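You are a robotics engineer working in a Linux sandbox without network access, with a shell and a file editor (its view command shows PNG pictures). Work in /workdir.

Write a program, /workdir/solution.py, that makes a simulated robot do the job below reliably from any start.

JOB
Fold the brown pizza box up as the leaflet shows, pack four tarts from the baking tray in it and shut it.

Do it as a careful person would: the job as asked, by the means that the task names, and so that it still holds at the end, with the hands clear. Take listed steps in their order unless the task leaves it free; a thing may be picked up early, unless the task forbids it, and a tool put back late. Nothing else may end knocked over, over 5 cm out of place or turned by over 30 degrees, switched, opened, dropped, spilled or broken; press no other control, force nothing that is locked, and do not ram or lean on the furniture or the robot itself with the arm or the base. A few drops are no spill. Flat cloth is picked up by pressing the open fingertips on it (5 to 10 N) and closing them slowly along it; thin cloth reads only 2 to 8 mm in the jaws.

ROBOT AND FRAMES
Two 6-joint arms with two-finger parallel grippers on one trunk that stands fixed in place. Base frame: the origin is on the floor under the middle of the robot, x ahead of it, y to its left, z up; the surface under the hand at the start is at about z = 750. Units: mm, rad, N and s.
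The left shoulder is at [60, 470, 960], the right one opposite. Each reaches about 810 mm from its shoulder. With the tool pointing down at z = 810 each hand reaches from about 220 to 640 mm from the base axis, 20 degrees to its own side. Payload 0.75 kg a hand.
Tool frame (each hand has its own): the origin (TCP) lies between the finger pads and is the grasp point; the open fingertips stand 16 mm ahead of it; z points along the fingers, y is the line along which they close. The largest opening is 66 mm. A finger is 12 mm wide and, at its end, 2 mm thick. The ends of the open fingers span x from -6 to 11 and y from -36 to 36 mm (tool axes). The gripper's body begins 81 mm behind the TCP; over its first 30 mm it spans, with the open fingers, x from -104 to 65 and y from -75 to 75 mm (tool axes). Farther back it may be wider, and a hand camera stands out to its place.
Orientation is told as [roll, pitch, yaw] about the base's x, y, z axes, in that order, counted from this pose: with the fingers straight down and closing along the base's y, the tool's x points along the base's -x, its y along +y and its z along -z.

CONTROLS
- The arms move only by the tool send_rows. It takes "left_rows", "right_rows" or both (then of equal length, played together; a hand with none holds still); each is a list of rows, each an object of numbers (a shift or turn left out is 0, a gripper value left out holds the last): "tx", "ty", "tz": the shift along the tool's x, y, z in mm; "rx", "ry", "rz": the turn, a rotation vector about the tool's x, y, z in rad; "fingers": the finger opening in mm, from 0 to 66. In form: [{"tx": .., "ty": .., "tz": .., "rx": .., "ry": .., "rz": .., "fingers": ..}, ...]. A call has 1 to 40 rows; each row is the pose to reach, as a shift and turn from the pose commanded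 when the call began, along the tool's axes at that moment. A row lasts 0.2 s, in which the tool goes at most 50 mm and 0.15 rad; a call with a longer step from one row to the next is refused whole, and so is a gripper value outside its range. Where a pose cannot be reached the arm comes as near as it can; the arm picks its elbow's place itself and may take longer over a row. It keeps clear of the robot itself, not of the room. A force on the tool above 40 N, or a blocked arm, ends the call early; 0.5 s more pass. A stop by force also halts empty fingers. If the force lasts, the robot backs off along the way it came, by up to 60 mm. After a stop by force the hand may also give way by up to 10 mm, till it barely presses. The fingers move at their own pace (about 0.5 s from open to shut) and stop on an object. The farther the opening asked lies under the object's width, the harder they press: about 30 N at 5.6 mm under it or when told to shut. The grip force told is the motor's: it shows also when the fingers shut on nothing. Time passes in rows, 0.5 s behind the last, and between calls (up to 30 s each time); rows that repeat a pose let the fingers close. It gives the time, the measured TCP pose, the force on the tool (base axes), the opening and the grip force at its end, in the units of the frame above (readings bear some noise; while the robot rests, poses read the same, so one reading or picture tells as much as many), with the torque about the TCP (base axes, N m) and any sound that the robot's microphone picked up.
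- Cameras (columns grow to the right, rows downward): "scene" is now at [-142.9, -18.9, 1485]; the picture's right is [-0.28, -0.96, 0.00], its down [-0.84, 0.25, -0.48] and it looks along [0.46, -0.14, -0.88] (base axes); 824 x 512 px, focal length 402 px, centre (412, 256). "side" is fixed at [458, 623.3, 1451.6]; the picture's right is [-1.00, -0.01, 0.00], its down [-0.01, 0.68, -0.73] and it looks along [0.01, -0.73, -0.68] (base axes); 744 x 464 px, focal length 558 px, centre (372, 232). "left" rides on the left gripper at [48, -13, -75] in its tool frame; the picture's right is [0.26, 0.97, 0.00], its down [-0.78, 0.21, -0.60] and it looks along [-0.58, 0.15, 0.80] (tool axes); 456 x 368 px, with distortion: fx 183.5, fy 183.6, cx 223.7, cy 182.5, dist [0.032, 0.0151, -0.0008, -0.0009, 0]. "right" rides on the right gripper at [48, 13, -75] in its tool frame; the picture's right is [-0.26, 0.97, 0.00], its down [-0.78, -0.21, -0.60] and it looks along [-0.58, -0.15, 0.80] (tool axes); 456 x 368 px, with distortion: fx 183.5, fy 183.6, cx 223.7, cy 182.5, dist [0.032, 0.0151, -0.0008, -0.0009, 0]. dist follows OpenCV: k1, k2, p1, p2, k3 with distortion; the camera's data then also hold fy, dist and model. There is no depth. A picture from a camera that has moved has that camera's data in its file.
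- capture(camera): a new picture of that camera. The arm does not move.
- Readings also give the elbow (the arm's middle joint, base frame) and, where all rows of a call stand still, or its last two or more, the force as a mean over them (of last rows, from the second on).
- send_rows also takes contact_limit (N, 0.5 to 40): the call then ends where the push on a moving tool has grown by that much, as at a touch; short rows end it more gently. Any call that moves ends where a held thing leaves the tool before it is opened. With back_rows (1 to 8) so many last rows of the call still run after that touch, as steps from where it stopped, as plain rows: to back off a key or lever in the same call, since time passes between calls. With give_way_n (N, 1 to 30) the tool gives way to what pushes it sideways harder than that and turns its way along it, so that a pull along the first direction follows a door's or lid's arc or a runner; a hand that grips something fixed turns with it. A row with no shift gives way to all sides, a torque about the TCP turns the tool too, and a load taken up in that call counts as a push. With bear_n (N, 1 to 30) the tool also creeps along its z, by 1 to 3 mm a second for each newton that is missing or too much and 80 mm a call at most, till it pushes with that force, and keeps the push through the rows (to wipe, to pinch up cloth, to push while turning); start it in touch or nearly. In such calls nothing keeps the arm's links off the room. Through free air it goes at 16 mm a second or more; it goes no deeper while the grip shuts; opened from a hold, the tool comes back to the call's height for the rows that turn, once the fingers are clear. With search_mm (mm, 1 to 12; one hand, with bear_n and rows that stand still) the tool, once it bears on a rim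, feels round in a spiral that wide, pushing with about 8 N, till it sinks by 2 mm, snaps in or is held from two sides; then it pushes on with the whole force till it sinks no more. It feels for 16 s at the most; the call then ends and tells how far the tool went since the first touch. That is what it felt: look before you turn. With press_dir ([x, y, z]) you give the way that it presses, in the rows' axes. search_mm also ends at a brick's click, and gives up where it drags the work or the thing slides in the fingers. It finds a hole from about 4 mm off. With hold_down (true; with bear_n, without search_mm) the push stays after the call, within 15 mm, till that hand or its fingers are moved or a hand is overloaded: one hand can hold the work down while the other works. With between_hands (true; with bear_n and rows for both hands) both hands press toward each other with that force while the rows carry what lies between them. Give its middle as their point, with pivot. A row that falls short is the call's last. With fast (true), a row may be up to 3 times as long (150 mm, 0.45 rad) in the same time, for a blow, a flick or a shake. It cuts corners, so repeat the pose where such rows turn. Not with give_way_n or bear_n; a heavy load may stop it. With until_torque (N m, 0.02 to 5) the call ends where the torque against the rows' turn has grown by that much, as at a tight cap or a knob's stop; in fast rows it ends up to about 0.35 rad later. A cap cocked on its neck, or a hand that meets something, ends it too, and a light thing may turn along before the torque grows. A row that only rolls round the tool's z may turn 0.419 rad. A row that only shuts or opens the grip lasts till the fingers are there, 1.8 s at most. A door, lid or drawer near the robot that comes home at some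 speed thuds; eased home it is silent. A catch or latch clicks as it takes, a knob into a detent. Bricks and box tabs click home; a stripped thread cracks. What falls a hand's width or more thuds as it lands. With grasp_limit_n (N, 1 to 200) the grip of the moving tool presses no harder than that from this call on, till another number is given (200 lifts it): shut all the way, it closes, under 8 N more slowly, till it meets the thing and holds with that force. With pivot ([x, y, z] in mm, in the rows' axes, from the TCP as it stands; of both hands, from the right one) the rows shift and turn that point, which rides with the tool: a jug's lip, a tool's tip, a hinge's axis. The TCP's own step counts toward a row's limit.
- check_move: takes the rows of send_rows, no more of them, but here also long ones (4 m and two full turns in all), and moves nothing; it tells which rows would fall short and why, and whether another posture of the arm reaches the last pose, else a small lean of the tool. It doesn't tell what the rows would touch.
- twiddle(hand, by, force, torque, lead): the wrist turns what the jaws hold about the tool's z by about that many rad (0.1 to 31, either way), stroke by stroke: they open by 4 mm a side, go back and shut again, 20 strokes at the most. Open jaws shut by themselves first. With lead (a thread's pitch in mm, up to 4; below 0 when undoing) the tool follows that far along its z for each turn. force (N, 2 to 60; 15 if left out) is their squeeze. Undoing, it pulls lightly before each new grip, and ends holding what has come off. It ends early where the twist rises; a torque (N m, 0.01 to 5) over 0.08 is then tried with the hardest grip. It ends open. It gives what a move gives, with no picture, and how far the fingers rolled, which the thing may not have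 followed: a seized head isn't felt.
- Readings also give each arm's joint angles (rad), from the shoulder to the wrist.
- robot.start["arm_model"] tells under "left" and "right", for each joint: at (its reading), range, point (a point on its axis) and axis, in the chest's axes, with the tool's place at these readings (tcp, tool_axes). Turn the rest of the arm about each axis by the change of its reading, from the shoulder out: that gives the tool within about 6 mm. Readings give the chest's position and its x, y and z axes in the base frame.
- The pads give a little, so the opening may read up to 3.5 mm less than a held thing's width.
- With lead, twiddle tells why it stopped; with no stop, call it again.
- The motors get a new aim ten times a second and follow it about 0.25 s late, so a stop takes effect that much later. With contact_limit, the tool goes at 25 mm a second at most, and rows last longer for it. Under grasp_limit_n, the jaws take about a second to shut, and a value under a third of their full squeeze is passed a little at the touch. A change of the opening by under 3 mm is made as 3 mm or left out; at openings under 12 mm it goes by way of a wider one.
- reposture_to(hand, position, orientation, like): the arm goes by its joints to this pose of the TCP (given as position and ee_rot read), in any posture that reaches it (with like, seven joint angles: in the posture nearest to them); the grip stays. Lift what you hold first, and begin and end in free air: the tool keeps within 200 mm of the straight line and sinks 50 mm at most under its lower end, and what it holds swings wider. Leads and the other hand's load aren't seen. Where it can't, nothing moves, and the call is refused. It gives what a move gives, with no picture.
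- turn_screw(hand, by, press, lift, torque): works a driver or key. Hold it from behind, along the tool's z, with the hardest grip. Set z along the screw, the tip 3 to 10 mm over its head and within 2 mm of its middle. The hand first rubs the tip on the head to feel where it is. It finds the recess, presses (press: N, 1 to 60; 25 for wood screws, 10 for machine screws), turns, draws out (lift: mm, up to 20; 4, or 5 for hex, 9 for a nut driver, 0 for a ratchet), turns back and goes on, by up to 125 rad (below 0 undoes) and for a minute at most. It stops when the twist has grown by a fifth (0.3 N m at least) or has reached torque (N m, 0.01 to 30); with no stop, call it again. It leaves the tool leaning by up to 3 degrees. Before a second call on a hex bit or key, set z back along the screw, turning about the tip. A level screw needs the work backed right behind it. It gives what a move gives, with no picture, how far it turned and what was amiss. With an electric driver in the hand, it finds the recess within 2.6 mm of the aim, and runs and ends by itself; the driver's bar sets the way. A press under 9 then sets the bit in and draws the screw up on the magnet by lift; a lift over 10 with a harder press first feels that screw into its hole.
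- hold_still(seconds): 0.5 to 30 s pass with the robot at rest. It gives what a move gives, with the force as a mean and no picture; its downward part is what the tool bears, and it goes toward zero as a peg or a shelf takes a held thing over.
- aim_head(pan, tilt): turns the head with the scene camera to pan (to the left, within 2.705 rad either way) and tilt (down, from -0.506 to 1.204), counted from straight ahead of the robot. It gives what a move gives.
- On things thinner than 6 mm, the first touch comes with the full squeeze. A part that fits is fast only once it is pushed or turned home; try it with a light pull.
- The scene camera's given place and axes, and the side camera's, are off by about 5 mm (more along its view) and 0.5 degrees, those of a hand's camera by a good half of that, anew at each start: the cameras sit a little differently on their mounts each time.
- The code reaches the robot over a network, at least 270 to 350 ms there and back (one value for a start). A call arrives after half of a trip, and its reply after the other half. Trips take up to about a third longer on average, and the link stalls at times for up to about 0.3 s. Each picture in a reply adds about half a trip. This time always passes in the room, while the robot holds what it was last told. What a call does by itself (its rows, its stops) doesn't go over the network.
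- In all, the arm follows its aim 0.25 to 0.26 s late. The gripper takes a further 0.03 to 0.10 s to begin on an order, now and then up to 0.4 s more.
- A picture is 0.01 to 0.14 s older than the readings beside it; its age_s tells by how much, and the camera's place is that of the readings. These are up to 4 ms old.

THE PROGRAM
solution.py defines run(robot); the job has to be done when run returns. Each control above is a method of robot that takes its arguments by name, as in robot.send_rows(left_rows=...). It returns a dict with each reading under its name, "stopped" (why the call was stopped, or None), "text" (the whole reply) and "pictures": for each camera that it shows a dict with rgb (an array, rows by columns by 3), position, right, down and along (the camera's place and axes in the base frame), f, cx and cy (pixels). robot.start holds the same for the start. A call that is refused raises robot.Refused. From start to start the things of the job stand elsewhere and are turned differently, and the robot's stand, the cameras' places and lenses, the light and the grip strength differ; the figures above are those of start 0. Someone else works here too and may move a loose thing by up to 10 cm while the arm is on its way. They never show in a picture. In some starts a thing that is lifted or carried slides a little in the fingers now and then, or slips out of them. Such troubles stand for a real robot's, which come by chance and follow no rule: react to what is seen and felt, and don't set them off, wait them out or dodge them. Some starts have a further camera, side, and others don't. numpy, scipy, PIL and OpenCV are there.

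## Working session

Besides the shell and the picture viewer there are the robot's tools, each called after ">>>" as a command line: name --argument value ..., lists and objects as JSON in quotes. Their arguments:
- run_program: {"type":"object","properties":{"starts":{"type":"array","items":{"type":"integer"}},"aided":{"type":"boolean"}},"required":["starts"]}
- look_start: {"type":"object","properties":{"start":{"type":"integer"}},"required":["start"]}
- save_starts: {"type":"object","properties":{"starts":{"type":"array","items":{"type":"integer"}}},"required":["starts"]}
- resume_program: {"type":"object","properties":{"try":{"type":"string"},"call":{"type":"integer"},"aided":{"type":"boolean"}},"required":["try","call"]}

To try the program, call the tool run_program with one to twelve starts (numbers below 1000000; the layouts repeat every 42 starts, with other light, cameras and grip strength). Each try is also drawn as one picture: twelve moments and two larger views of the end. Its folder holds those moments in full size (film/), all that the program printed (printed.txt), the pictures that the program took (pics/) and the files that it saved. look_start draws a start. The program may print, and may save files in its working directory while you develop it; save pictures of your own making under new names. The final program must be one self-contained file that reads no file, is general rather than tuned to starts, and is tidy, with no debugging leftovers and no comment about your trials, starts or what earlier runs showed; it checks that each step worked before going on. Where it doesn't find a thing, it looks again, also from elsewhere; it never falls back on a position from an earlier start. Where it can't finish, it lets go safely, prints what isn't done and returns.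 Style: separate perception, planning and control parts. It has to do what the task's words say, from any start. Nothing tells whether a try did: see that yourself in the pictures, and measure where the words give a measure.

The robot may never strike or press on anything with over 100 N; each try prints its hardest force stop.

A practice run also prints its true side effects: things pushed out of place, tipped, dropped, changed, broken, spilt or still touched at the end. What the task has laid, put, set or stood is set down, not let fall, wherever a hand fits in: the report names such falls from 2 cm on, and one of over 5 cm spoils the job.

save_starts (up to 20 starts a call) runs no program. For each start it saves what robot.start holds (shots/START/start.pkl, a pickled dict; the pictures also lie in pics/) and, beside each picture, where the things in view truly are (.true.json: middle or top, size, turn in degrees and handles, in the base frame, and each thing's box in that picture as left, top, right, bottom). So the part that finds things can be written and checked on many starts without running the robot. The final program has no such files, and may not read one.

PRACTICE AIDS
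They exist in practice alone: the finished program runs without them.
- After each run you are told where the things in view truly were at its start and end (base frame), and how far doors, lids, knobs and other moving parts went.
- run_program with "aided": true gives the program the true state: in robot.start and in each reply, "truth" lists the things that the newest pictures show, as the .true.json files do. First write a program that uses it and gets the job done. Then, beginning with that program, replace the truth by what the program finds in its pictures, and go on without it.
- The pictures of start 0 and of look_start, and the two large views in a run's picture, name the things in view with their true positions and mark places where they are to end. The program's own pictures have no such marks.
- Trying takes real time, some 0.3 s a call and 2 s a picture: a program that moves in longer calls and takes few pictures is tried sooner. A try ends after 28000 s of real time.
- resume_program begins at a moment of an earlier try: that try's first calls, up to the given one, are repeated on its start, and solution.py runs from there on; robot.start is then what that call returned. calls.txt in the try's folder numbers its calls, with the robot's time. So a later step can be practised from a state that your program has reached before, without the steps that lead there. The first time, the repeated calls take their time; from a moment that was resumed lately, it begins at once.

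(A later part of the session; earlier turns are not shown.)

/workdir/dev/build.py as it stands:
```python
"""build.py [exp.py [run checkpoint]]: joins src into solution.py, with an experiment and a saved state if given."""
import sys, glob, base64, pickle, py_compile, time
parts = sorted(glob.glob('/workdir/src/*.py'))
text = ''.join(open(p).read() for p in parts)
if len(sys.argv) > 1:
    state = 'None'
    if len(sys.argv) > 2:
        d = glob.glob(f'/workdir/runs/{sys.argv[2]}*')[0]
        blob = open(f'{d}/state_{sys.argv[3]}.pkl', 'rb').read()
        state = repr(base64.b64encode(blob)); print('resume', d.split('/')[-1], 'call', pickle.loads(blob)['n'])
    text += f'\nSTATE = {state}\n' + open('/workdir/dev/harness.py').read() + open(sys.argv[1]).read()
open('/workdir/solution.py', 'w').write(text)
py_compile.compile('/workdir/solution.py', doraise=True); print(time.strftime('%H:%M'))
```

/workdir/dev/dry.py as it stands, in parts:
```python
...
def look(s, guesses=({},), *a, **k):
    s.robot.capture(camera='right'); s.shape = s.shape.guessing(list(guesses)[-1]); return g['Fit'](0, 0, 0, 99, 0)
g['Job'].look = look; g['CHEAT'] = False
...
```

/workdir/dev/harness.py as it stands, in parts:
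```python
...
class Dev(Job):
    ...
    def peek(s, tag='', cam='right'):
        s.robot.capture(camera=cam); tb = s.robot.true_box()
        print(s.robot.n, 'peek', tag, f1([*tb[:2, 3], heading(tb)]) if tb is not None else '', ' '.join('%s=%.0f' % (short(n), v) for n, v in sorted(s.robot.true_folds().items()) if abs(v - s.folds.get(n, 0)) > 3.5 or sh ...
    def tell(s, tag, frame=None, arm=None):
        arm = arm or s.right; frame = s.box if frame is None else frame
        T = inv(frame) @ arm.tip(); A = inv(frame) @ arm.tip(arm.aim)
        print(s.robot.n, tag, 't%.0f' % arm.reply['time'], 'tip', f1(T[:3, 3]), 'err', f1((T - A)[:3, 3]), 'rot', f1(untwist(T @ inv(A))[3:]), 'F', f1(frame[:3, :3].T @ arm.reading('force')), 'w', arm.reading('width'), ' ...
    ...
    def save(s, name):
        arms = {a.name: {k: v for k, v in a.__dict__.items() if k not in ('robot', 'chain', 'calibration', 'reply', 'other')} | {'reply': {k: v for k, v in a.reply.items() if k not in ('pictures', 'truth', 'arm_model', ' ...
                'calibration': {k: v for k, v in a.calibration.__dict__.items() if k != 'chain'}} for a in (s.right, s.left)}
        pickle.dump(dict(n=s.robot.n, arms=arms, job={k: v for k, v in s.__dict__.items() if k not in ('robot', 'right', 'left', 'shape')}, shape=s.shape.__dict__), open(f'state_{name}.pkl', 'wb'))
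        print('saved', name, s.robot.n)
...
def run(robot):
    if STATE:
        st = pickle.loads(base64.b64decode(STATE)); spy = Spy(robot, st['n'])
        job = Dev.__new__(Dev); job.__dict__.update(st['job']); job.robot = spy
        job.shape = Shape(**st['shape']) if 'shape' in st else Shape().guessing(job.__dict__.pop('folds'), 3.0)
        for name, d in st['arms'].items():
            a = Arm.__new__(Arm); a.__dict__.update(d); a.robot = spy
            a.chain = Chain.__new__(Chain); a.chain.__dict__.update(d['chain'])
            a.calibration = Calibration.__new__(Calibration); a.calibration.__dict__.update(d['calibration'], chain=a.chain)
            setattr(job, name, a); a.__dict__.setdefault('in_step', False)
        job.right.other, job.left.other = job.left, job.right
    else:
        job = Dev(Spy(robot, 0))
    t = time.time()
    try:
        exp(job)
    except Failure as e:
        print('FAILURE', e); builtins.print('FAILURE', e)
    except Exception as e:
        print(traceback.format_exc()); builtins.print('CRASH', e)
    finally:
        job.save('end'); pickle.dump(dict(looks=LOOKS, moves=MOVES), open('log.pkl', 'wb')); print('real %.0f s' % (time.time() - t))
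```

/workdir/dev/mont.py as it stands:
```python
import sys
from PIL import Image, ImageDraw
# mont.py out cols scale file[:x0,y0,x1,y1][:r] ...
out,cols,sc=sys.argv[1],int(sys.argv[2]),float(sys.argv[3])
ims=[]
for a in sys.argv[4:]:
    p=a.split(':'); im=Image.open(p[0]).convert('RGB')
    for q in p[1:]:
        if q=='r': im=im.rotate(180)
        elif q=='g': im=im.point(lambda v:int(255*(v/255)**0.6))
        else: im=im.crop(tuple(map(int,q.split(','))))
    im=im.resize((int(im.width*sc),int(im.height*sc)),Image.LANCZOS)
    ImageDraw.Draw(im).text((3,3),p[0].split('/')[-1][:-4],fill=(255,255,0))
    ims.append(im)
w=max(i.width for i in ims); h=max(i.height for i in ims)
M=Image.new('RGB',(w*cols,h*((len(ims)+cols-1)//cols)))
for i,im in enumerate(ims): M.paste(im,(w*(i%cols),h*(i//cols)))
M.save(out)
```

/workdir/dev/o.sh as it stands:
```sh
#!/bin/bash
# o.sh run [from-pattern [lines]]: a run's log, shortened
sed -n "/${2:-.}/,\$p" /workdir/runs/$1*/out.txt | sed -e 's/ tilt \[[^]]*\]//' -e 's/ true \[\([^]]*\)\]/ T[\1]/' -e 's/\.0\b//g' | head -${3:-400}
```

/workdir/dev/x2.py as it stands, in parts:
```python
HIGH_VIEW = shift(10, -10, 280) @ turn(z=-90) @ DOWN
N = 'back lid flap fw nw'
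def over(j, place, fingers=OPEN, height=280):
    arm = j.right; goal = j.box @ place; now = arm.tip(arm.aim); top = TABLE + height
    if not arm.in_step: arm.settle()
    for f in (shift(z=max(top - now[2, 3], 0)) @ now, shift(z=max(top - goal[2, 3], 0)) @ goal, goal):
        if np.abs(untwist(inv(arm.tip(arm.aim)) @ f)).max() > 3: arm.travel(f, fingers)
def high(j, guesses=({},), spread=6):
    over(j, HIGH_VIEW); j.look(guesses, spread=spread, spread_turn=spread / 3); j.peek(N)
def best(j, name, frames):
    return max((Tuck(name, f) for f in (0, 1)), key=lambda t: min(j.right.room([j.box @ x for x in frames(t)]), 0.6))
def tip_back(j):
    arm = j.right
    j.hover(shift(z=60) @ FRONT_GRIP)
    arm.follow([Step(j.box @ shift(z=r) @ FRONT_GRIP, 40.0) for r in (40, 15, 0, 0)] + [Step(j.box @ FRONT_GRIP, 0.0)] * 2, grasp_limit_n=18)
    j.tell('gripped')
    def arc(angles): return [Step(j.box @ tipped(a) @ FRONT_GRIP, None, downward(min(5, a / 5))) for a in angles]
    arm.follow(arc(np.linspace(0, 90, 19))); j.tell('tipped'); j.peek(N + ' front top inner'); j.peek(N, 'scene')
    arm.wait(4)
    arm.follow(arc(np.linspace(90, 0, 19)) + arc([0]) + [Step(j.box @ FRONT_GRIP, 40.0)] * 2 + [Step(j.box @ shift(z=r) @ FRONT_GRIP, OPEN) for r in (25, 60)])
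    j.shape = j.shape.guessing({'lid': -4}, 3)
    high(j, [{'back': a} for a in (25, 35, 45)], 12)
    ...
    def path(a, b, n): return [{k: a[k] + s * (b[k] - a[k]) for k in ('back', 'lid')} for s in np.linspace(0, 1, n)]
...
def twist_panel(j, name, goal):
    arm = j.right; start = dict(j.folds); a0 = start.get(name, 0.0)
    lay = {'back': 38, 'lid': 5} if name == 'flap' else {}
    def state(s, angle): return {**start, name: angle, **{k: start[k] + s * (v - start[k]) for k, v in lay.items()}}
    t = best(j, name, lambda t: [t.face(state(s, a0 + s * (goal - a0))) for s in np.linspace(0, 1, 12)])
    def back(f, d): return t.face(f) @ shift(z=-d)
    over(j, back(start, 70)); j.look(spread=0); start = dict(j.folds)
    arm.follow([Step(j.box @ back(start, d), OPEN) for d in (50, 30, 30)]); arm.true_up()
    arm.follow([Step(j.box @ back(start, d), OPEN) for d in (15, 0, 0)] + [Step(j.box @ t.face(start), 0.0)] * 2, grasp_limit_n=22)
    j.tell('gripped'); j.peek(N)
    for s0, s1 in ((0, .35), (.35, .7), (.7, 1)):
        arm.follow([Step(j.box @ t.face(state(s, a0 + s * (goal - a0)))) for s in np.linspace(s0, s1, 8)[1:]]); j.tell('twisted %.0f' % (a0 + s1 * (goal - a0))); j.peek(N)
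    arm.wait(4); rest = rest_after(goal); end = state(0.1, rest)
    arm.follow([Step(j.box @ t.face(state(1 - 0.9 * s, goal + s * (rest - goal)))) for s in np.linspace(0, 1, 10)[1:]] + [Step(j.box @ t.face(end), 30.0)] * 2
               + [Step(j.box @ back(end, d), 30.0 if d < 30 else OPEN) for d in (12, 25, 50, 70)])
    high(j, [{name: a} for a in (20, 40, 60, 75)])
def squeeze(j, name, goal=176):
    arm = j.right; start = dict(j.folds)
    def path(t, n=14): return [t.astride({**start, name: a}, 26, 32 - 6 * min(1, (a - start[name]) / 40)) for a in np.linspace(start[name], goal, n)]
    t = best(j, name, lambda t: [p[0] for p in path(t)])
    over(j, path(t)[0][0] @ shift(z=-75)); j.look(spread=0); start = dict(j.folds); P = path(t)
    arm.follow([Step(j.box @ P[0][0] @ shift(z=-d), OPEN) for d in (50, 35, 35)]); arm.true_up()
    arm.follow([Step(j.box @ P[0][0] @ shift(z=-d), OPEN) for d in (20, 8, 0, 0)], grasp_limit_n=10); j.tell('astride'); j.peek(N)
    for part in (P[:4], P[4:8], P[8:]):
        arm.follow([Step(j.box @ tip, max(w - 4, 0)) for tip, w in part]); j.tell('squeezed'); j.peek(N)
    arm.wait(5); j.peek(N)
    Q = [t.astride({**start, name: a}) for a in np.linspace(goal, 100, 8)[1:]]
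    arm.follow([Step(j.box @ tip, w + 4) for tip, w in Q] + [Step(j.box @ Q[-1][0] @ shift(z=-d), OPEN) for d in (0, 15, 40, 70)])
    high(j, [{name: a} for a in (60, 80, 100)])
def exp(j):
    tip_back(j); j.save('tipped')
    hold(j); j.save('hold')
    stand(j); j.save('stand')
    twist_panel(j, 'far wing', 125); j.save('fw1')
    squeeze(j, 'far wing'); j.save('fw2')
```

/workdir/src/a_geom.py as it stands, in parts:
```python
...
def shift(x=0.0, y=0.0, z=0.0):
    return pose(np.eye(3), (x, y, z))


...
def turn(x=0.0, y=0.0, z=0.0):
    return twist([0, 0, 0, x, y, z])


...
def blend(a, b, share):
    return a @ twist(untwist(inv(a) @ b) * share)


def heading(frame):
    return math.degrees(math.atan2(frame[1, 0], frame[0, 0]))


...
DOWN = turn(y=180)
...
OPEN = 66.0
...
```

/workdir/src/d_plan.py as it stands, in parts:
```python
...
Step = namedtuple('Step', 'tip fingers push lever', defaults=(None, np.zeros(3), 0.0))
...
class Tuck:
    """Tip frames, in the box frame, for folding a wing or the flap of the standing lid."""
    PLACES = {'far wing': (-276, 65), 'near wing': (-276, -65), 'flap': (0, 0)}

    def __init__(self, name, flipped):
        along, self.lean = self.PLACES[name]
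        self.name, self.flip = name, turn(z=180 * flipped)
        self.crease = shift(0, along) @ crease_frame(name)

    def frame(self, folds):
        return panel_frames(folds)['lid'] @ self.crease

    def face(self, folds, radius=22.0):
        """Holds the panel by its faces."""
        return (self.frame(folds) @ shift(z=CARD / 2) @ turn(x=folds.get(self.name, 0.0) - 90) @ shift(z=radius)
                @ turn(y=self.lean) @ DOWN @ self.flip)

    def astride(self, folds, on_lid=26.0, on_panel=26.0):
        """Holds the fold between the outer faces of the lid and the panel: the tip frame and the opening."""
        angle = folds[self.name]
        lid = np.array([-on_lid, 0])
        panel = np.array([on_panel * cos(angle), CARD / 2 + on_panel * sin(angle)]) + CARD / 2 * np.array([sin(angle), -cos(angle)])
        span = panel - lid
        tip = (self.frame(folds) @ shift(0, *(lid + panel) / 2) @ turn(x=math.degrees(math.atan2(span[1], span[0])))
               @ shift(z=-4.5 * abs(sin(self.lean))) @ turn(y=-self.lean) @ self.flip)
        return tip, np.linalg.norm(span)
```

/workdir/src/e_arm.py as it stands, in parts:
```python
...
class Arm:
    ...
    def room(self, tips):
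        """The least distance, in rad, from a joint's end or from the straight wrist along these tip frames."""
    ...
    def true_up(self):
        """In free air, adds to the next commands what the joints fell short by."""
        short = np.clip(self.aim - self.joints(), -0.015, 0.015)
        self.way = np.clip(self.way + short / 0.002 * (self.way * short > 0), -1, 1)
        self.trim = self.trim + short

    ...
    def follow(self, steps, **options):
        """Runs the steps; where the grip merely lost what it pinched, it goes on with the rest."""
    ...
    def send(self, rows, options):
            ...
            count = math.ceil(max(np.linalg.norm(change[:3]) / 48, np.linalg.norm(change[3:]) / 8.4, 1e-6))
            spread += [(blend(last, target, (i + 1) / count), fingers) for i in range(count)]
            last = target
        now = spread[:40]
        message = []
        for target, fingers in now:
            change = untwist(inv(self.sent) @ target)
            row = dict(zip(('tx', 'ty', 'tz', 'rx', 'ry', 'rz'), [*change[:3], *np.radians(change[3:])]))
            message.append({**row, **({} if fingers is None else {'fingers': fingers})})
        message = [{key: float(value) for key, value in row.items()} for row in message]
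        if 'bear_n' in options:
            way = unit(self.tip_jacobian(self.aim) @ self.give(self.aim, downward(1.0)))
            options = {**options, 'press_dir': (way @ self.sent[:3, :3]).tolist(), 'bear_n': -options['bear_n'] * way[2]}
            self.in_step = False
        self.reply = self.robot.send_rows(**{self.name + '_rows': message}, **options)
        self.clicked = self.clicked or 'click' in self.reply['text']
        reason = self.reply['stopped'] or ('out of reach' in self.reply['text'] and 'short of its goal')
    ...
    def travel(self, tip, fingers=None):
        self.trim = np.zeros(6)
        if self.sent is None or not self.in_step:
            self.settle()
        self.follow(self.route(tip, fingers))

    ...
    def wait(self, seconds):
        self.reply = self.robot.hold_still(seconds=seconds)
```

```bash
cd /workdir && sed -i "s/        print('FAILURE', e); builtins.print('FAILURE', e)/        print('FAILURE', e, ' < '.join('%s:%d' % (f.name, f.lineno) for f in traceback.extract_tb(e.__traceback__)[::-1])); builtins.print('FAILURE', e)/" dev/harness.py && python3 dev/build.py dev/x2.py 035 front && python3 dev/dry.py 0 v | tail -12
```

```text
resume 035_start0 call 407
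21:23
432 gripped t48 tip [1.7 -241.3 137.7] err [1.7 0.7 1.0] rot [-0.1 -0.6 0.1] F [-0.1 0.4 -0.3] w 0.0 g 0.1
433 peek back lid flap fw nw [438.0 -149.0 -24.0] back=-0 front=-0 inner=0 nbe=0 nfe=-0 ns=0 nw=0 top=-0
434 bent t52 tip [1.8 -27.9 169.5] err [1.8 2.4 5.3] rot [0.4 -0.9 -0.0] F [-0.1 0.4 -0.3] w 0.0 g 0.1
435 peek back lid flap fw nw [438.0 -149.0 -24.0] back=-0 front=-0 inner=0 nbe=0 nfe=-0 ns=0 nw=0 top=-0
439 look 99/0 box [393.1 -212.1 750.1 -0.9] T[438.0 -149.0 -24.0] front=91(-0) top=86(-0) inner=95(0) back=46(-0) ns=89(0) nfe=84(-0) nbe=83(0)
440 peek back lid flap fw nw [438.0 -149.0 -24.0] back=-0 front=-0 inner=0 nbe=0 nfe=-0 ns=0 nw=0 top=-0
saved stand 440
FAILURE a pose is out of the right arm's reach route:962 < travel:978 < over:1368 < twist_panel:1411 < exp:1438 < run:1355
FAILURE a pose is out of the right arm's reach
saved end 440
real 0 s
sim time 64.60000000000018
```

```bash
cd /workdir && python3 - <<'EOF'
s=open('dev/x2.py').read()
s=s.replace("""    for f in (shift(z=max(top - now[2, 3], 0)) @ now, shift(z=max(top - goal[2, 3], 0)) @ goal, goal):
""","""    def raised(f):
        f = shift(z=max(top - f[2, 3], 0)) @ f; upright = shift(*f[:3, 3]) @ turn(z=heading(f @ DOWN)) @ DOWN
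        return next((g for g in (blend(f, upright, s) for s in (0, .3, .6, 1)) if arm.room([g]) > 0.1), upright)
    for f in (raised(now), raised(goal), goal):
""")
s=s.replace("over(j, back(start, 70))","over(j, back(start, 50))").replace("for d in (50, 30, 30)]); arm.true_up()\n    arm.follow([Step(j.box @ back","for d in (40, 30, 30)]); arm.true_up()\n    arm.follow([Step(j.box @ back").replace("for d in (12, 25, 50, 70)])","for d in (12, 25, 45)])")
s=s.replace("shift(z=-75)); j.look","shift(z=-55)); j.look").replace("for d in (50, 35, 35)","for d in (45, 35, 35)").replace("for d in (0, 15, 40, 70)","for d in (0, 15, 35, 50)")
open('dev/x2.py','w').write(s)
s=open('src/d_plan.py').read()
s=s.replace("(-276, 65), 'near wing': (-276, -65)","(-276, 70), 'near wing': (-276, -70)")
open('src/d_plan.py','w').write(s)
EOF
python3 dev/build.py dev/x2.py 035 front && python3 dev/dry.py 0
```

```text
resume 035_start0 call 407
21:23
sim time 126.00000000000078
```

>>> resume_program --try "035_start0" --call 407 --aided true

```text
start 0: the program ran to its end; ended at 845 s after 10 calls; force stops 1, the hardest at 40 N; side effects: none; picture: runs/041_start0/film.png
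truly, at the start (base frame, mm): brown pizza box middle [438.0, -149.0, 751.0], turned 156.0 degrees; tart middle [501.0, 224.0, 764.0], turned 87.0 degrees; brown pizza box inside top [438.0, -150.0, 753.0], turned 156.0 degrees; tart middle [564.0, 124.0, 764.0], turned 37.0 degrees; tart middle [583.0, 206.0, 764.0], turned 137.0 degrees; tart middle [482.0, 143.0, 764.0], turned -13.0 degrees; baking tray middle [532.0, 174.0, 754.0], turned -13.0 degrees; brown pizza box right front ear middle [385.0, 3.0, 751.0], turned to -0.0 degrees (shut 90.0, open 0.0); brown pizza box right side middle [337.0, -104.0, 751.0], turned to 0.0 degrees (shut 90.0, open 0.0); red towel middle [416.0, 440.0, 771.0], its own corners [[446.0, 491.0, 751.0], [460.0, 377.0, 751.0], [414.0, 402.0, 787.0], [389.0, 546.0, 751.0]], 27% lying open; brown pizza box right back ear middle [291.0, -209.0, 751.0], turned to 0.0 degrees (shut 90.0, open 0.0); brown pizza box inner wall middle [508.0, 7.0, 751.0], turned to 0.0 degrees (shut 90.0, open 0.0); brown pizza box wall top middle [497.0, -18.0, 751.0], turned to -0.0 degrees (shut 90.0, open 0.0); brown pizza box front wall middle [486.0, -43.0, 751.0], turned to -0.0 degrees (shut 90.0, open 0.0); brown pizza box back wall middle [391.0, -255.0, 751.0], turned to -0.0 degrees (shut 90.0, open 0.0); brown pizza box right lid wing middle [253.0, -317.0, 751.0], turned to 0.0 degrees (shut 90.0, open 0.0)
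truly, at the end (base frame, mm): brown pizza box middle [383.0, -205.0, 751.0], turned 180.0 degrees; tart middle [501.0, 224.0, 764.0], turned 87.0 degrees; brown pizza box inside top [383.0, -206.0, 753.0], turned 180.0 degrees; tart middle [564.0, 124.0, 764.0], turned 37.0 degrees; tart middle [583.0, 206.0, 764.0], turned 137.0 degrees; tart middle [482.0, 143.0, 764.0], turned -13.0 degrees; brown pizza box wall top middle [383.0, -116.0, 800.0], turned to 76.2 degrees (shut 90.0, open 0.0); brown pizza box right front ear middle [326.0, -116.0, 776.0], turned to 89.6 degrees (shut 90.0, open 0.0); brown pizza box inner wall middle [383.0, -120.0, 777.0], turned to 102.7 degrees (shut 90.0, open 0.0); brown pizza box front wall middle [383.0, -113.0, 776.0], turned to 89.6 degrees (shut 90.0, open 0.0); brown pizza box right side middle [296.0, -204.0, 776.0], turned to 88.9 degrees (shut 90.0, open 0.0); brown pizza box left side middle [470.0, -205.0, 776.0], turned to 88.9 degrees (shut 90.0, open 0.0); brown pizza box right back ear middle [322.0, -295.0, 776.0], turned to 83.2 degrees (shut 90.0, open 0.0); brown pizza box left back ear middle [442.0, -296.0, 776.0], turned to 84.5 degrees (shut 90.0, open 0.0); brown pizza box back wall middle [382.0, -317.0, 764.0], turned to 31.3 degrees (shut 90.0, open 0.0); brown pizza box right lid wing middle [280.0, -414.0, 822.0], turned to 0.2 degrees (shut 90.0, open 0.0)
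truly, parts that move: brown pizza box right front ear turns from 90 (shut) to 0 (open) degrees: -0 at the start, -0 to 90 on the way, 89.6 at the end; brown pizza box right side turns from 90 (shut) to 0 (open) degrees: 0 at the start, 0 to 88.9 on the way, 88.9 at the end; brown pizza box right back ear turns from 90 (shut) to 0 (open) degrees: 0 at the start, 0 to 89 on the way, 83.2 at the end; brown pizza box inner wall turns from 90 (shut) to 0 (open) degrees: 0 at the start, 0 to 102.7 on the way, 102.7 at the end; brown pizza box wall top turns from 90 (shut) to 0 (open) degrees: -0 at the start, -0 to 82 on the way, 76.2 at the end; brown pizza box front wall turns from 90 (shut) to 0 (open) degrees: -0 at the start, -0 to 90.5 on the way, 89.6 at the end; brown pizza box back wall turns from 90 (shut) to 0 (open) degrees: -0 at the start, -0.1 to 82.6 on the way, 31.3 at the end; brown pizza box right lid wing turns from 90 (shut) to 0 (open) degrees: 0 at the start, 0 to 0.2 on the way, 0.2 at the end
FAILURE the right arm was stopped in row 6 (right hand): the force on the tool passed its limit at 40 N (the readings are from after the stop) (hand on the other arm); the commanded pose is now the measured one
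```

```bash
cd /workdir && dev/o.sh 041 | cut -c1-200
```

```text
409 look 69/5 box [393 -209.5 750.1 -0.9] T[385 -204 -1] top=87(82) nfe=84(90)
410 gripped t824 tip [44 88.6 26.9] err [-1 0.1 -1.1] rot [0 0.1 -0.2] F [-1.9 -0.1 3.4] w 8.7 g 19.4
411 tipped t829 tip [45.6 -117.3 185] err [0.6 0.8 3.6] rot [-0 -0 -0.2] F [-3.5 0.1 12.6] w 9.6 g 19.7
412 peek back lid flap fw nw front top inner [385 -310 0] back=82 fbe=89 front=90 inner=99 lid=-0 nbe=89 nfe=90 top=82
413 peek back lid flap fw nw [385 -310 0] back=82 fbe=89 inner=99 lid=-0 nbe=89 nfe=90 top=82
   STOP stopped in row 6 (right hand): the force on the tool passed its limit at 40 N (the reading [5.2, 4.2, 1.3]
FAILURE the right arm was stopped in row 6 (right hand): the force on the tool passed its limit at 40 N (the readings are from after the stop) (hand on the other arm); the commanded pose is now the me
saved end 417
real 25 s
```

```bash
cd /workdir && python3 - <<'EOF'
s=open('dev/x2.py').read()
s=s.replace("    tip_back(j); j.save('tipped')","    j.left.travel(shift(330, 120, 930) @ turn(z=-60) @ DOWN, OPEN)\n    tip_back(j); j.save('tipped')")
s=s.replace("np.linspace(0, 90, 19)","np.linspace(0, 96, 19)").replace("np.linspace(90, 0, 19)","np.linspace(96, 0, 19)")
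open('dev/x2.py','w').write(s)
EOF
python3 dev/build.py dev/x2.py 035 front && python3 dev/dry.py 0
```

```text
resume 035_start0 call 407
21:26
sim time 128.5000000000008
```

>>> resume_program --try "035_start0" --call 407 --aided true

```text
start 0: the program ran to its end; ended at 966 s after 71 calls; force stops 0; side effects: tart box right side is still touched; picture: runs/042_start0/film.png
truly, at the start (base frame, mm): brown pizza box middle [438.0, -149.0, 751.0], turned 156.0 degrees; tart middle [501.0, 224.0, 764.0], turned 87.0 degrees; brown pizza box inside top [438.0, -150.0, 753.0], turned 156.0 degrees; tart middle [564.0, 124.0, 764.0], turned 37.0 degrees; tart middle [583.0, 206.0, 764.0], turned 137.0 degrees; tart middle [482.0, 143.0, 764.0], turned -13.0 degrees; baking tray middle [532.0, 174.0, 754.0], turned -13.0 degrees; brown pizza box right front ear middle [385.0, 3.0, 751.0], turned to -0.0 degrees (shut 90.0, open 0.0); brown pizza box right side middle [337.0, -104.0, 751.0], turned to 0.0 degrees (shut 90.0, open 0.0); red towel middle [416.0, 440.0, 771.0], its own corners [[446.0, 491.0, 751.0], [460.0, 377.0, 751.0], [414.0, 402.0, 787.0], [389.0, 546.0, 751.0]], 27% lying open; brown pizza box right back ear middle [291.0, -209.0, 751.0], turned to 0.0 degrees (shut 90.0, open 0.0); brown pizza box inner wall middle [508.0, 7.0, 751.0], turned to 0.0 degrees (shut 90.0, open 0.0); brown pizza box wall top middle [497.0, -18.0, 751.0], turned to -0.0 degrees (shut 90.0, open 0.0); brown pizza box front wall middle [486.0, -43.0, 751.0], turned to -0.0 degrees (shut 90.0, open 0.0); brown pizza box back wall middle [391.0, -255.0, 751.0], turned to -0.0 degrees (shut 90.0, open 0.0); brown pizza box right lid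 wing middle [253.0, -317.0, 751.0], turned to 0.0 degrees (shut 90.0, open 0.0)
truly, at the end (base frame, mm): brown pizza box middle [378.0, -206.0, 753.0], turned 179.0 degrees; tart middle [501.0, 224.0, 764.0], turned 87.0 degrees; brown pizza box inside top [378.0, -208.0, 754.0], turned 179.0 degrees; tart middle [564.0, 124.0, 764.0], turned 37.0 degrees; tart middle [583.0, 206.0, 764.0], turned 137.0 degrees; tart middle [482.0, 143.0, 764.0], turned -13.0 degrees; brown pizza box right side middle [291.0, -204.0, 776.0], turned to 91.5 degrees (shut 90.0, open 0.0); brown pizza box right front ear middle [323.0, -116.0, 775.0], turned to 89.6 degrees (shut 90.0, open 0.0); brown pizza box inner wall middle [379.0, -121.0, 779.0], turned to 102.7 degrees (shut 90.0, open 0.0); brown pizza box wall top middle [379.0, -118.0, 802.0], turned to 76.2 degrees (shut 90.0, open 0.0); brown pizza box front wall middle [379.0, -114.0, 777.0], turned to 89.6 degrees (shut 90.0, open 0.0); brown pizza box right back ear middle [317.0, -294.0, 775.0], turned to 88.1 degrees (shut 90.0, open 0.0); brown pizza box lid flap middle [371.0, -351.0, 979.0], turned to 0.1 degrees (shut 90.0, open 0.0); brown pizza box back wall middle [375.0, -314.0, 770.0], turned to 46.0 degrees (shut 90.0, open 0.0); brown pizza box left side middle [464.0, -208.0, 778.0], turned to 88.7 degrees (shut 90.0, open 0.0); brown pizza box right lid wing middle [272.0, -338.0, 875.0], turned to 0.1 degrees (shut 90.0, open 0.0)
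truly, parts that move: brown pizza box right front ear turns from 90 (shut) to 0 (open) degrees: -0 at the start, -0 to 90 on the way, 89.6 at the end; brown pizza box right side turns from 90 (shut) to 0 (open) degrees: 0 at the start, 0 to 91.6 on the way, 91.5 at the end; brown pizza box right back ear turns from 90 (shut) to 0 (open) degrees: 0 at the start, 0 to 89.5 on the way, 88.1 at the end; brown pizza box inner wall turns from 90 (shut) to 0 (open) degrees: 0 at the start, 0 to 102.7 on the way, 102.7 at the end; brown pizza box wall top turns from 90 (shut) to 0 (open) degrees: -0 at the start, -0 to 82 on the way, 76.2 at the end; brown pizza box front wall turns from 90 (shut) to 0 (open) degrees: -0 at the start, -0 to 90.5 on the way, 89.6 at the end; brown pizza box back wall turns from 90 (shut) to 0 (open) degrees: -0 at the start, -0 to 89.5 on the way, 46 at the end; brown pizza box right lid wing turns from 90 (shut) to 0 (open) degrees: 0 at the start, 0 to 0.2 on the way, 0.1 at the end
```

```bash
cd /workdir && dev/o.sh 042 | cut -c1-200
```

```text
410 look 60/10 box [393.1 -209.7 750.4 -0.8] T[385 -204 -1] top=87(82) nfe=84(90)
411 gripped t827 tip [43.1 90 27.4] err [-1.9 1.5 -0.6] rot [0.3 -0 -0.3] F [-0.3 -0.6 2.8] w 8.7 g 19.6
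412 tipped t832 tip [45 -140.5 183.5] err [0 -3.8 5.8] rot [0.3 -0 -0.2] F [-5.9 -3 16.9] w 9.6 g 19.3
413 peek back lid flap fw nw front top inner [386 -322 0] back=89 fbe=90 front=90 inner=99 lid=-0 nbe=90 nfe=90 top=82
414 peek back lid flap fw nw [386 -322 0] back=89 fbe=90 inner=99 lid=-0 nbe=90 nfe=90 top=82
419 look 177/14 box [394.4 -207 750.3 -1.1] T[383 -203 -1] top=86(76) inner=95(103) back=36(?) nfe=83(90)
420 peek back lid flap fw nw [383 -203 -1] lid=-1
saved tipped 420
422 look 262/14 box [387.3 -202.7 750.1 -0.6] T[383 -203 -1] 
424 look 259/1 box [387.1 -203.1 750 -0.6] T[383 -203 -1] 
426 held t862 tip [-86.6 33.7 30.1] err [-0.1 0.7 0.1] rot [-0 -0.1 -0.2] F [-1.1 1.2 1.4] w 1.8 g 29.9
427 peek back lid flap fw nw ns [383 -203 -1] back=33 ns=89 nw=0
428 look 162/13 box [393.5 -208 750.2 -1.1] T[383 -203 -1] 
429 peek back lid flap fw nw [383 -203 -1] back=33 nw=0
saved hold 429
432 look 238/22 box [391.4 -207.5 751.7 -0.9] T[383 -203 0] 
433 gripped t877 tip [0.2 -263.6 107.7] err [0.2 -1.3 -2.3] rot [-0.3 -0 -0] F [0.6 -1.7 1.4] w 2.1 g 15.9
434 peek back lid flap fw nw [383 -203 0] fw=0 flap=0 lid=-1 nw=0
435 bent t881 tip [0.3 -29.8 165.2] err [0.3 0.5 1] rot [0.4 -0.4 0.2] F [-1 -1.6 1.4] w 2.1 g 15.4
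436 peek back lid flap fw nw [383 -203 0] fw=0 flap=0 lid=70 nbe=87 nw=0
440 look 142/12 box [393.8 -208.8 750.4 -1.3] T[383 -203 0] lid=36(?)
441 peek back lid flap fw nw [383 -203 0] back=46 flap=0 nw=0
saved stand 441
444 look 156/19 box [390.5 -209.2 750.9 -0.9] T[383 -203 0] ffe=84(90)
446 gripped t907 tip [106.4 -141 171.3] err [2.4 0.1 -0.3] rot [-0.1 -0.3 0.2] F [1.5 0.6 -0.4] w 2.1 g 18.6
447 peek back lid flap fw nw [383 -204 -1] ffe=90 fw=0 flap=0 lid=38
448 twisted 44 t910 tip [100.6 -127.3 173.3] err [2.7 -1.3 -0.1] rot [-0.3 -0.2 -1.6] F [6 2 0.4] w 2.4 g 19.3
449 peek back lid flap fw nw [383 -203 0] fw=40 flap=0 lid=38
450 twisted 88 t913 tip [85.9 -119.1 174.1] err [3 0.2 -0.1] rot [-0.1 -0.3 -1.5] F [4 2.2 -0.6] w 2.4 g 19.2
451 peek back lid flap fw nw [383 -203 0] fw=84 flap=0 lid=38
452 twisted 125 t916 tip [72.1 -122.1 173.9] err [2.7 1.2 0.2] rot [0.3 -0.1 -1.4] F [3.9 2 -0.7] w 2.1 g 18.7
453 peek back lid flap fw nw [383 -203 0] fw=122 flap=0 lid=36
458 look 148/13 box [393 -210.1 750.6 -1] T[383 -203 0] fw=20(?)
459 peek back lid flap fw nw [383 -203 0] back=46 flap=0 nw=0
saved fw1 459
462 look 158/60 box [391.7 -208.8 750.6 -0.6] T[383 -203 0] fw=20(70)
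464 astride t942 tip [77.9 -131 171.5] err [0.2 0.1 -1.7] rot [0.1 -0 -0.3] F [1.3 0.3 1.1] w 66 g 0
465 peek back lid flap fw nw [383 -203 0] fw=70 flap=0 lid=37
466 squeezed t945 tip [72.8 -133.2 172.4] err [1.1 -2 -0.8] rot [-0.3 -0.1 -0.6] F [-1.1 -0.4 0.2] w 34.8 g 1
467 peek back lid flap fw nw [380 -207 -2] ffe=90 fw=78 flap=0 lid=40
468 squeezed t948 tip [66.8 -135.7 172.2] err [1.3 -1.9 -0.7] rot [0.1 -0.1 -0.5] F [-0.9 -0.3 0.8] w 22.2 g 1.9
469 peek back lid flap fw nw [377 -209 -3] ffe=90 fw=90 flap=0 lid=43
470 squeezed t950 tip [60.2 -142.8 170.1] err [-0.1 -1.6 -1.8] rot [-0.3 0 -0.1] F [-4.2 -1 0.3] w 0 g 5.9
471 peek back lid flap fw nw [377 -208 -2] ffe=90 fw=70 flap=0 lid=42 nbe=88
473 peek back lid flap fw nw [377 -208 -2] ffe=90 fw=70 flap=0 lid=42 nbe=88
477 look 130/10 box [387.9 -212.4 750.4 -2.7] T[378 -206 -1] nbe=84(88) fw=61(?)
478 peek back lid flap fw nw [378 -206 -1] back=46 flap=0 nbe=88 nw=0
saved fw2 478
saved end 478
real 148 s
```

```bash
cd /workdir && P=runs/042_start0/pics; ls $P | grep png | tail -32 | tr '\n' ' '; cat > dev/pk.py <<'EOF'
"""pk.py RUN n1 n2 ...: montage of the pictures taken at those calls."""
import sys, glob, os, re, subprocess
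d = glob.glob(f'/workdir/runs/{sys.argv[1]}*')[0]
calls = [l.split() for l in open(d + '/calls.txt') if l[:1].isdigit()]
caps = [int(c[0]) for c in calls if c[-1] == 'capture']
pics = sorted(p for p in glob.glob(d + '/pics/*.png') if not os.path.basename(p).startswith('000'))
m = dict(zip(caps[::-1], pics[::-1]))
files = [m[int(a)] + ':g' for a in sys.argv[2:]]
subprocess.run(['python3', '/workdir/dev/mont.py', '/workdir/v/m.png', '3' if len(files) != 4 else '2', '1.0'] + files)
EOF
python3 dev/pk.py 042 453 458 462 465 467 469
```

```text
467_right.png 470_right.png 473_right.png 474_scene.png 479_right.png 480_right.png 482_left.png 484_left.png 487_left.png 488_right.png 489_right.png 492_right.png 494_right.png 497_right.png 501_right.png 502_right.png 505_right.png 508_right.png 510_right.png 512_right.png 514_right.png 520_right.png 521_right.png 524_right.png 527_right.png 529_right.png 531_right.png 533_right.png 535_right.png 539_right.png 540_right.png 
```

View /workdir/v/m.png

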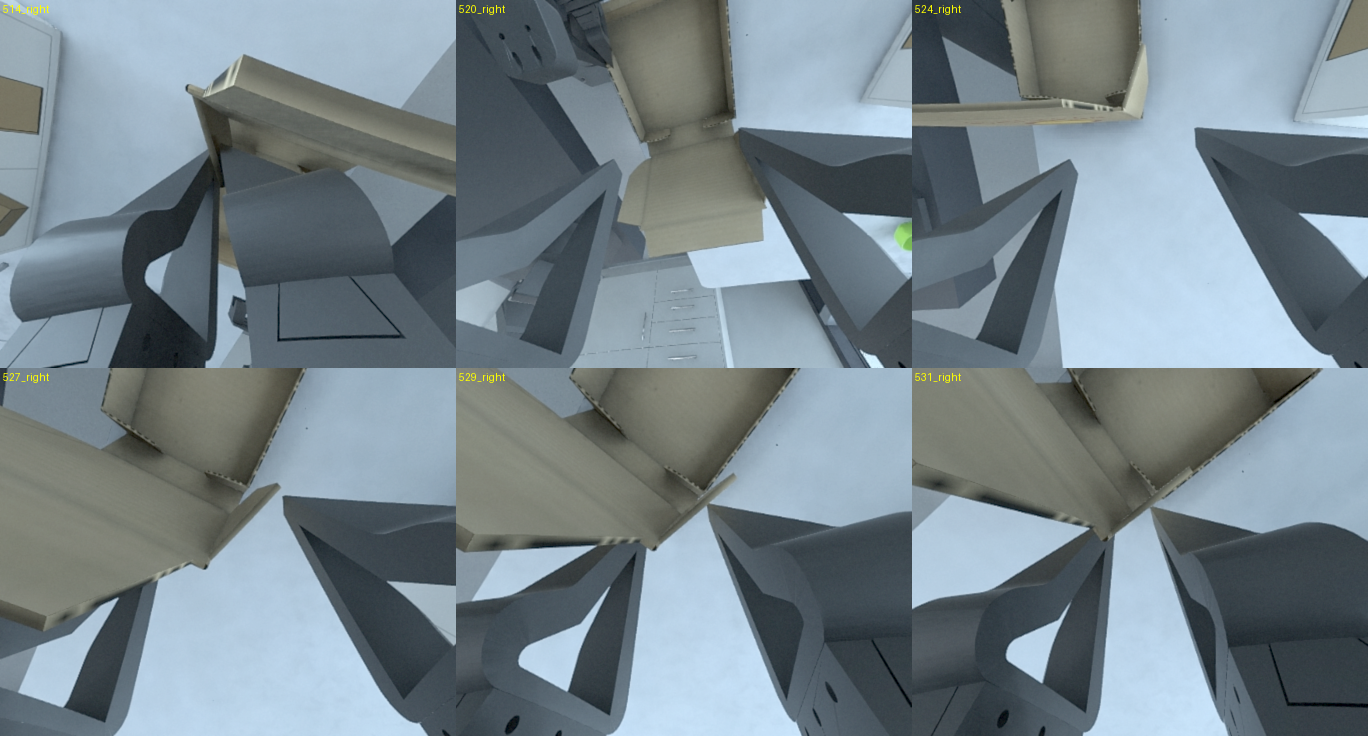

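```bash
cd /workdir && python3 - <<'EOF'
s=open('dev/x2.py').read()
s=s.replace("shift(10, -10, 280)","shift(10, -115, 280)")
a=s.index('def squeeze'); 
s=s[:a]+'''def squeeze(j, name, goal=176, ra=30, lead=5):
    arm = j.right; start = dict(j.folds)
    def path(t, n=7):
        out = []
        for s in np.linspace(0, 1, n):
            out.append(t.astride({**start, name: start[name] + s * (goal - start[name])}, ra, 35 - 11 * min(1, 2 * s)))
        return out
    t = best(j, name, lambda t: [p[0] for p in path(t)])
    over(j, path(t)[0][0] @ shift(z=-55)); j.look(spread=0); start = dict(j.folds); P = path(t)
    arm.follow([Step(j.box @ P[0][0] @ shift(z=-d), OPEN) for d in (45, 35, 35)]); arm.true_up()
    arm.follow([Step(j.box @ P[0][0] @ shift(z=-d), OPEN) for d in (20, 8, 0, 0)], grasp_limit_n=10); j.tell('astride'); j.peek(N)
    inward = -lead * (j.box @ t.frame(start))[:3, 1]
    ws = [P[0][1] + 3] + [w for _, w in P]
    arm.follow([Step(shift(*inward * min(1, i / 2)) @ j.box @ tip, max(w - 2, 0)) for i, ((tip, _), w) in enumerate(zip(P + P[-1:], ws))]); j.tell('squeezed'); j.peek(N)
    arm.wait(5); j.peek(N)
    Q = [t.astride({**start, name: a}) for a in np.linspace(goal, 100, 8)[1:]]
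    arm.follow([Step(j.box @ tip, w + 4) for tip, w in Q] + [Step(j.box @ Q[-1][0] @ shift(z=-d), OPEN) for d in (0, 15, 35, 50)])
    high(j, [{name: a} for a in (100, 80, 60)])
def exp(j):
    high(j, [{'far wing': a} for a in (72, 45, 15)])
    squeeze(j, 'far wing'); j.save('fw2')
    twist_panel(j, 'near wing', 137); j.save('nw1')
    squeeze(j, 'near wing'); j.save('nw2')
    twist_panel(j, 'flap', 135); j.save('fl1')
'''
s=s.replace("high(j, [{name: a} for a in (20, 40, 60, 75)])","high(j, [{name: a} for a in (rest, 50, 20)])")
open('dev/x2.py','w').write(s)
s=open('src/d_plan.py').read()
s=s.replace("(-276, 70), 'near wing': (-276, -70)","(-279, 68), 'near wing': (-279, -68)").replace("radius=22.0","radius=25.0")
open('src/d_plan.py','w').write(s)
EOF
python3 dev/build.py dev/x2.py 042 fw1 && python3 dev/dry.py 0
```

```text
resume 042_start0 call 459
21:34
sim time 129.00000000000085
```

>>> resume_program --try "042_start0" --call 459 --aided true

```text
start 0: the program ran to its end; ended at 1087 s after 71 calls; force stops 0; side effects: tart box right side is still touched; picture: runs/043_start0/film.png
truly, at the start (base frame, mm): brown pizza box middle [438.0, -149.0, 751.0], turned 156.0 degrees; tart middle [501.0, 224.0, 764.0], turned 87.0 degrees; brown pizza box inside top [438.0, -150.0, 753.0], turned 156.0 degrees; tart middle [564.0, 124.0, 764.0], turned 37.0 degrees; tart middle [583.0, 206.0, 764.0], turned 137.0 degrees; tart middle [482.0, 143.0, 764.0], turned -13.0 degrees; baking tray middle [532.0, 174.0, 754.0], turned -13.0 degrees; brown pizza box right front ear middle [385.0, 3.0, 751.0], turned to -0.0 degrees (shut 90.0, open 0.0); brown pizza box right side middle [337.0, -104.0, 751.0], turned to 0.0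 degrees (shut 90.0, open 0.0); red towel middle [416.0, 440.0, 771.0], its own corners [[446.0, 491.0, 751.0], [460.0, 377.0, 751.0], [414.0, 402.0, 787.0], [389.0, 546.0, 751.0]], 27% lying open; brown pizza box right back ear middle [291.0, -209.0, 751.0], turned to 0.0 degrees (shut 90.0, open 0.0); brown pizza box inner wall middle [508.0, 7.0, 751.0], turned to 0.0 degrees (shut 90.0, open 0.0); brown pizza box wall top middle [497.0, -18.0, 751.0], turned to -0.0 degrees (shut 90.0, open 0.0); brown pizza box front wall middle [486.0, -43.0, 751.0], turned to -0.0 degrees (shut 90.0, open 0.0); brown pizza box back wall middle [391.0, -255.0, 751.0], turned to -0.0 degrees (shut 90.0, open 0.0); brown pizza box right lid wing middle [253.0, -317.0, 751.0], turned to 0.0 degrees (shut 90.0, open 0.0)
truly, at the end (base frame, mm): brown pizza box middle [387.0, -203.0, 751.0], turned -180.0 degrees; tart middle [501.0, 224.0, 764.0], turned 87.0 degrees; brown pizza box inside top [387.0, -204.0, 753.0], turned -180.0 degrees; tart middle [564.0, 124.0, 764.0], turned 37.0 degrees; tart middle [583.0, 206.0, 764.0], turned 137.0 degrees; tart middle [482.0, 143.0, 764.0], turned -13.0 degrees; brown pizza box right side middle [300.0, -203.0, 776.0], turned to 89.6 degrees (shut 90.0, open 0.0); brown pizza box right front ear middle [329.0, -114.0, 776.0], turned to 89.6 degrees (shut 90.0, open 0.0); brown pizza box inner wall middle [386.0, -118.0, 777.0], turned to 102.8 degrees (shut 90.0, open 0.0); brown pizza box wall top middle [386.0, -114.0, 800.0], turned to 76.1 degrees (shut 90.0, open 0.0); brown pizza box lid flap middle [388.0, -360.0, 958.0], turned to 75.1 degrees (shut 90.0, open 0.0); brown pizza box front wall middle [386.0, -111.0, 776.0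], turned to 89.6 degrees (shut 90.0, open 0.0); brown pizza box right back ear middle [328.0, -293.0, 776.0], turned to 85.4 degrees (shut 90.0, open 0.0); brown pizza box back wall middle [387.0, -313.0, 767.0], turned to 38.7 degrees (shut 90.0, open 0.0); brown pizza box left side middle [474.0, -202.0, 776.0], turned to 88.6 degrees (shut 90.0, open 0.0); brown pizza box lid middle [388.0, -354.0, 865.0], turned to 36.0 degrees (shut 90.0, open 0.0)
truly, parts that move: brown pizza box right front ear turns from 90 (shut) to 0 (open) degrees: -0 at the start, -0 to 90 on the way, 89.6 at the end; brown pizza box right side turns from 90 (shut) to 0 (open) degrees: 0 at the start, 0 to 91.6 on the way, 89.6 at the end; brown pizza box right back ear turns from 90 (shut) to 0 (open) degrees: 0 at the start, 0 to 89.5 on the way, 85.4 at the end; brown pizza box inner wall turns from 90 (shut) to 0 (open) degrees: 0 at the start, 0 to 102.8 on the way, 102.8 at the end; brown pizza box wall top turns from 90 (shut) to 0 (open) degrees: -0 at the start, -0 to 82 on the way, 76.1 at the end; brown pizza box front wall turns from 90 (shut) to 0 (open) degrees: -0 at the start, -0 to 90.5 on the way, 89.6 at the end; brown pizza box back wall turns from 90 (shut) to 0 (open) degrees: -0 at the start, -0 to 89.5 on the way, 38.7 at the end; brown pizza box right lid wing turns from 90 (shut) to 0 (open) degrees: 0 at the start, 0 to 134.9 on the way, 78.4 at the end
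```

```bash
cd /workdir && dev/o.sh 043 | cut -c1-200
```

```text
461 look 129/9 box [392.6 -209.2 750.6 -0.6] T[383 -203 0] fw=71(?)
462 peek back lid flap fw nw [383 -203 0] back=46 flap=0 lid=37
465 look 157/11 box [390.9 -208.3 750.6 -0.5] T[383 -203 0] 
467 astride t945 tip [76.8 -130 177.3] err [0.9 0.5 0.7] rot [0.3 -0.3 0.2] F [0.1 -0.1 1] w 66 g 0.1
468 peek back lid flap fw nw [383 -203 0] fw=70 flap=0 lid=37
   STOP stopped in row 10 (right hand): the held thing left the tool; the commanded pose is now th [0.9, -0.9, 0]
   resync None [2.8, -0.6, -0.5] [-0.1 -2.6 -9.7]
472 squeezed t955 tip [55.3 -147.2 177.6] err [2.8 -1.9 3] rot [0.3 -0.3 -1.2] F [1.8 -0.3 -0.2] w 6 g 0.3
473 peek back lid flap fw nw [372 -211 -3] fw=71 flap=0 lid=44 nbe=88
475 peek back lid flap fw nw [372 -211 -3] fw=70 flap=0 lid=44 nbe=88
479 look 116/19 box [385.6 -212.4 750.3 -1.8] T[376 -207 -1] 
480 peek back lid flap fw nw [376 -207 -1] back=46 flap=0 lid=38 nbe=88
saved fw2 480
483 look 205/36 box [386.4 -215.6 750.6 -1.5] T[376 -207 -1] 
485 gripped t988 tip [-107.6 -139.6 173.7] err [-0.6 -0.8 -1.9] rot [-0.1 0.1 -0.2] F [-0.1 -0.5 1.2] w 2.1 g 18.5
486 peek back lid flap fw nw [376 -207 -1] ffe=90 flap=0 lid=38 nbe=88 nw=0
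487 twisted 48 t991 tip [-99.8 -120 176.4] err [-1.1 0.4 -1.2] rot [-0.3 0.1 1.1] F [-0.5 -2.1 -0.3] w 2.4 g 19.5
488 peek back lid flap fw nw [376 -208 -1] back=46 flap=0 lid=39 nbe=88 nw=45
489 twisted 96 t994 tip [-81.1 -113.2 176.4] err [-1.6 0.8 -1.9] rot [-0.1 0.2 0.6] F [-2.6 -2.7 -0.6] w 2.1 g 18.7
490 peek back lid flap fw nw [377 -208 -1] back=46 flap=0 lid=39 nbe=88 nw=94
491 twisted 137 t997 tip [-64.4 -119.2 175.4] err [-0.7 2.7 -2.1] rot [0.1 0.1 0.7] F [-4 -1 0.7] w 2.1 g 18.6
492 peek back lid flap fw nw [378 -207 -1] fw=70 flap=-4 lid=40 nw=135
497 look 118/24 box [387.1 -214.1 750.5 -1.2] T[379 -207 -1] nw=80(?)
498 peek back lid flap fw nw [379 -207 -1] back=46 flap=-1 lid=37
saved nw1 498
501 look 262/22 box [387 -214.6 749.4 -1.3] T[379 -207 -1] 
503 astride t1026 tip [-74.1 -127.6 177.9] err [-0.5 0.1 0.7] rot [0.1 -0.2 -0.2] F [0.1 -0.4 1.3] w 66 g 0.1
504 peek back lid flap fw nw [379 -207 -1] back=46 flap=-1 lid=37 nw=78
505 squeezed t1032 tip [-55.6 -143.5 174.5] err [-3.1 0 -0.8] rot [0.1 0.6 -0.1] F [-2.6 -0.3 -0.2] w 21.9 g 7.7
506 peek back lid flap fw nw [388 -200 2] back=45 flap=-1 lid=36 nw=119
508 peek back lid flap fw nw [388 -200 2] fw=70 flap=-1 lid=36 nw=125
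512 look 112/30 box [396.5 -209 750.3 0.8] T[389 -201 1] nw=84(?)
513 peek back lid flap fw nw [388 -201 1] back=44 flap=-1 lid=36
saved nw2 513
515 look 176/29 box [395.7 -208.6 750.4 0.4] T[388 -201 1] 
517 gripped t1061 tip [-0.4 -156.1 229.7] err [-0.4 1.9 -1.1] rot [0.2 -0 0.2] F [0.5 -0.4 1.8] w 2.1 g 18.5
518 peek back lid flap fw nw [388 -202 1] ffe=90 fw=70 flap=-1 lid=37
519 twisted 47 t1064 tip [-1.4 -178.5 215.8] err [-1.4 4.3 -0.4] rot [0.7 0.1 -0.3] F [-2.9 -0.6 1.3] w 2.4 g 18.8
520 peek back lid flap fw nw [388 -202 0] fw=70 flap=40 lid=37 nw=78
521 twisted 94 t1067 tip [-0.5 -204.7 184.5] err [-0.5 2.9 -1] rot [0.4 0.1 -0] F [-1 0 0.4] w 2.1 g 19.1
522 peek back lid flap fw nw [388 -202 1] fw=70 flap=88 lid=34 nw=78
523 twisted 135 t1070 tip [-0 -229.2 149] err [-0 1.3 -0.4] rot [0.5 0 -0] F [-2.7 -0.2 0.1] w 2.1 g 19.1
524 peek back lid flap fw nw [388 -202 1] fw=70 flap=128 lid=28 nw=78
529 look 108/48 box [396.3 -219.1 750.4 -0.2] T[387 -203 0] back=46(39) flap=80(75)
530 peek back lid flap fw nw [387 -203 0] back=39 flap=75 lid=36
saved fl1 530
saved end 530
real 176 s
```

```bash
cd /workdir && python3 - <<'EOF'
s=open('dev/x2.py').read()
a=s.index('def squeeze'); 
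s=s[:a]+'''def squeeze(j, name, goal=172, lead=4):
    arm = j.right; start = dict(j.folds)
    def path(t, n=7):
        return [t.astride({**start, name: start[name] + s * (goal - start[name])}, *[np.interp(s, (0, .4), (33, 27))] * 2) for s in np.linspace(0, 1, n)]
    t = best(j, name, lambda t: [p[0] for p in path(t)])
    over(j, path(t)[0][0] @ shift(z=-55)); j.look(spread=0); start = dict(j.folds); P = path(t)
    arm.follow([Step(j.box @ P[0][0] @ shift(z=-d), OPEN) for d in (45, 35, 35)]); arm.true_up()
    arm.follow([Step(j.box @ P[0][0] @ shift(z=-d), OPEN) for d in (20, 8, 0)] + [Step(j.box @ P[0][0], P[0][1] + 2)] * 2, grasp_limit_n=200); j.tell('astride'); j.peek(N)
    inward = -lead * (j.box @ t.frame(start))[:3, 1]
    ws = [w for _, w in P]
    arm.follow([Step(shift(*inward * min(1, (i + 1) / 2)) @ j.box @ tip, max(w - 2, 0)) for i, ((tip, _), w) in enumerate(zip(P[1:] + P[-1:], [(a + b) / 2 for a, b in zip(ws, ws[1:] + ws[-1:])]))]); j.tell('squeezed'); j.peek(N)
    arm.wait(5); j.peek(N)
    Q = [t.astride({**start, name: a}) for a in np.linspace(goal, 100, 8)[1:]]
    arm.follow([Step(j.box @ tip, w + 4) for tip, w in Q] + [Step(j.box @ Q[-1][0] @ shift(z=-d), OPEN) for d in (0, 15, 35, 50)])
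    high(j, [{name: a} for a in (100, 80, 60)])
def exp(j):
    squeeze(j, 'near wing'); j.save('nw2')
    squeeze(j, 'far wing'); j.save('fw2')
    twist_panel(j, 'flap', 140); j.save('fl1')
    squeeze(j, 'flap'); j.save('fl2')
'''
open('dev/x2.py','w').write(s)
EOF
python3 dev/build.py dev/x2.py 043 nw1 && python3 dev/dry.py 0
```

```text
resume 043_start0 call 498
21:42
Traceback (most recent call last):
  File "<string>", line 1355, in run
  File "<string>", line 1443, in exp
  File "<string>", line 1431, in squeeze
  File "<string>", line 918, in follow
  File "<string>", line 1336, in send
  File "<string>", line 939, in send
  File "<string>", line 1285, in call
  File "/workdir/dev/dry.py", line 33, in send_rows
    assert 0 <= row.get('fingers', 0) <= 66, row
           ^^^^^^^^^^^^^^^^^^^^^^^^^^^^^^^^
AssertionError: {'tx': 2.315405744674308, 'ty': -5.921955848612129, 'tz': 33.78997945674189, 'rx': -0.007369997738838413, 'ry': 0.0011779126540704728, 'rz': 0.025078477815473947, 'fingers': 67.48352659627314}

CRASH {'tx': 2.315405744674308, 'ty': -5.921955848612129, 'tz': 33.78997945674189, 'rx': -0.007369997738838413, 'ry': 0.0011779126540704728, 'rz': 0.025078477815473947, 'fingers': 67.48352659627314}
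sim time 93.60000000000043
```

```bash
cd /workdir && sed -i "s/{'fingers': fingers})})/{'fingers': np.clip(fingers, 0, OPEN)})})/" src/e_arm.py && sed -i "s/s.shape.guessing(list(guesses)\[-1\])/s.shape.guessing(max(guesses, key=lambda d: sum(d.values())))/" dev/dry.py && python3 dev/build.py dev/x2.py 043 nw1 && python3 dev/dry.py 0
```

```text
resume 043_start0 call 498
21:42
sim time 111.50000000000058
```

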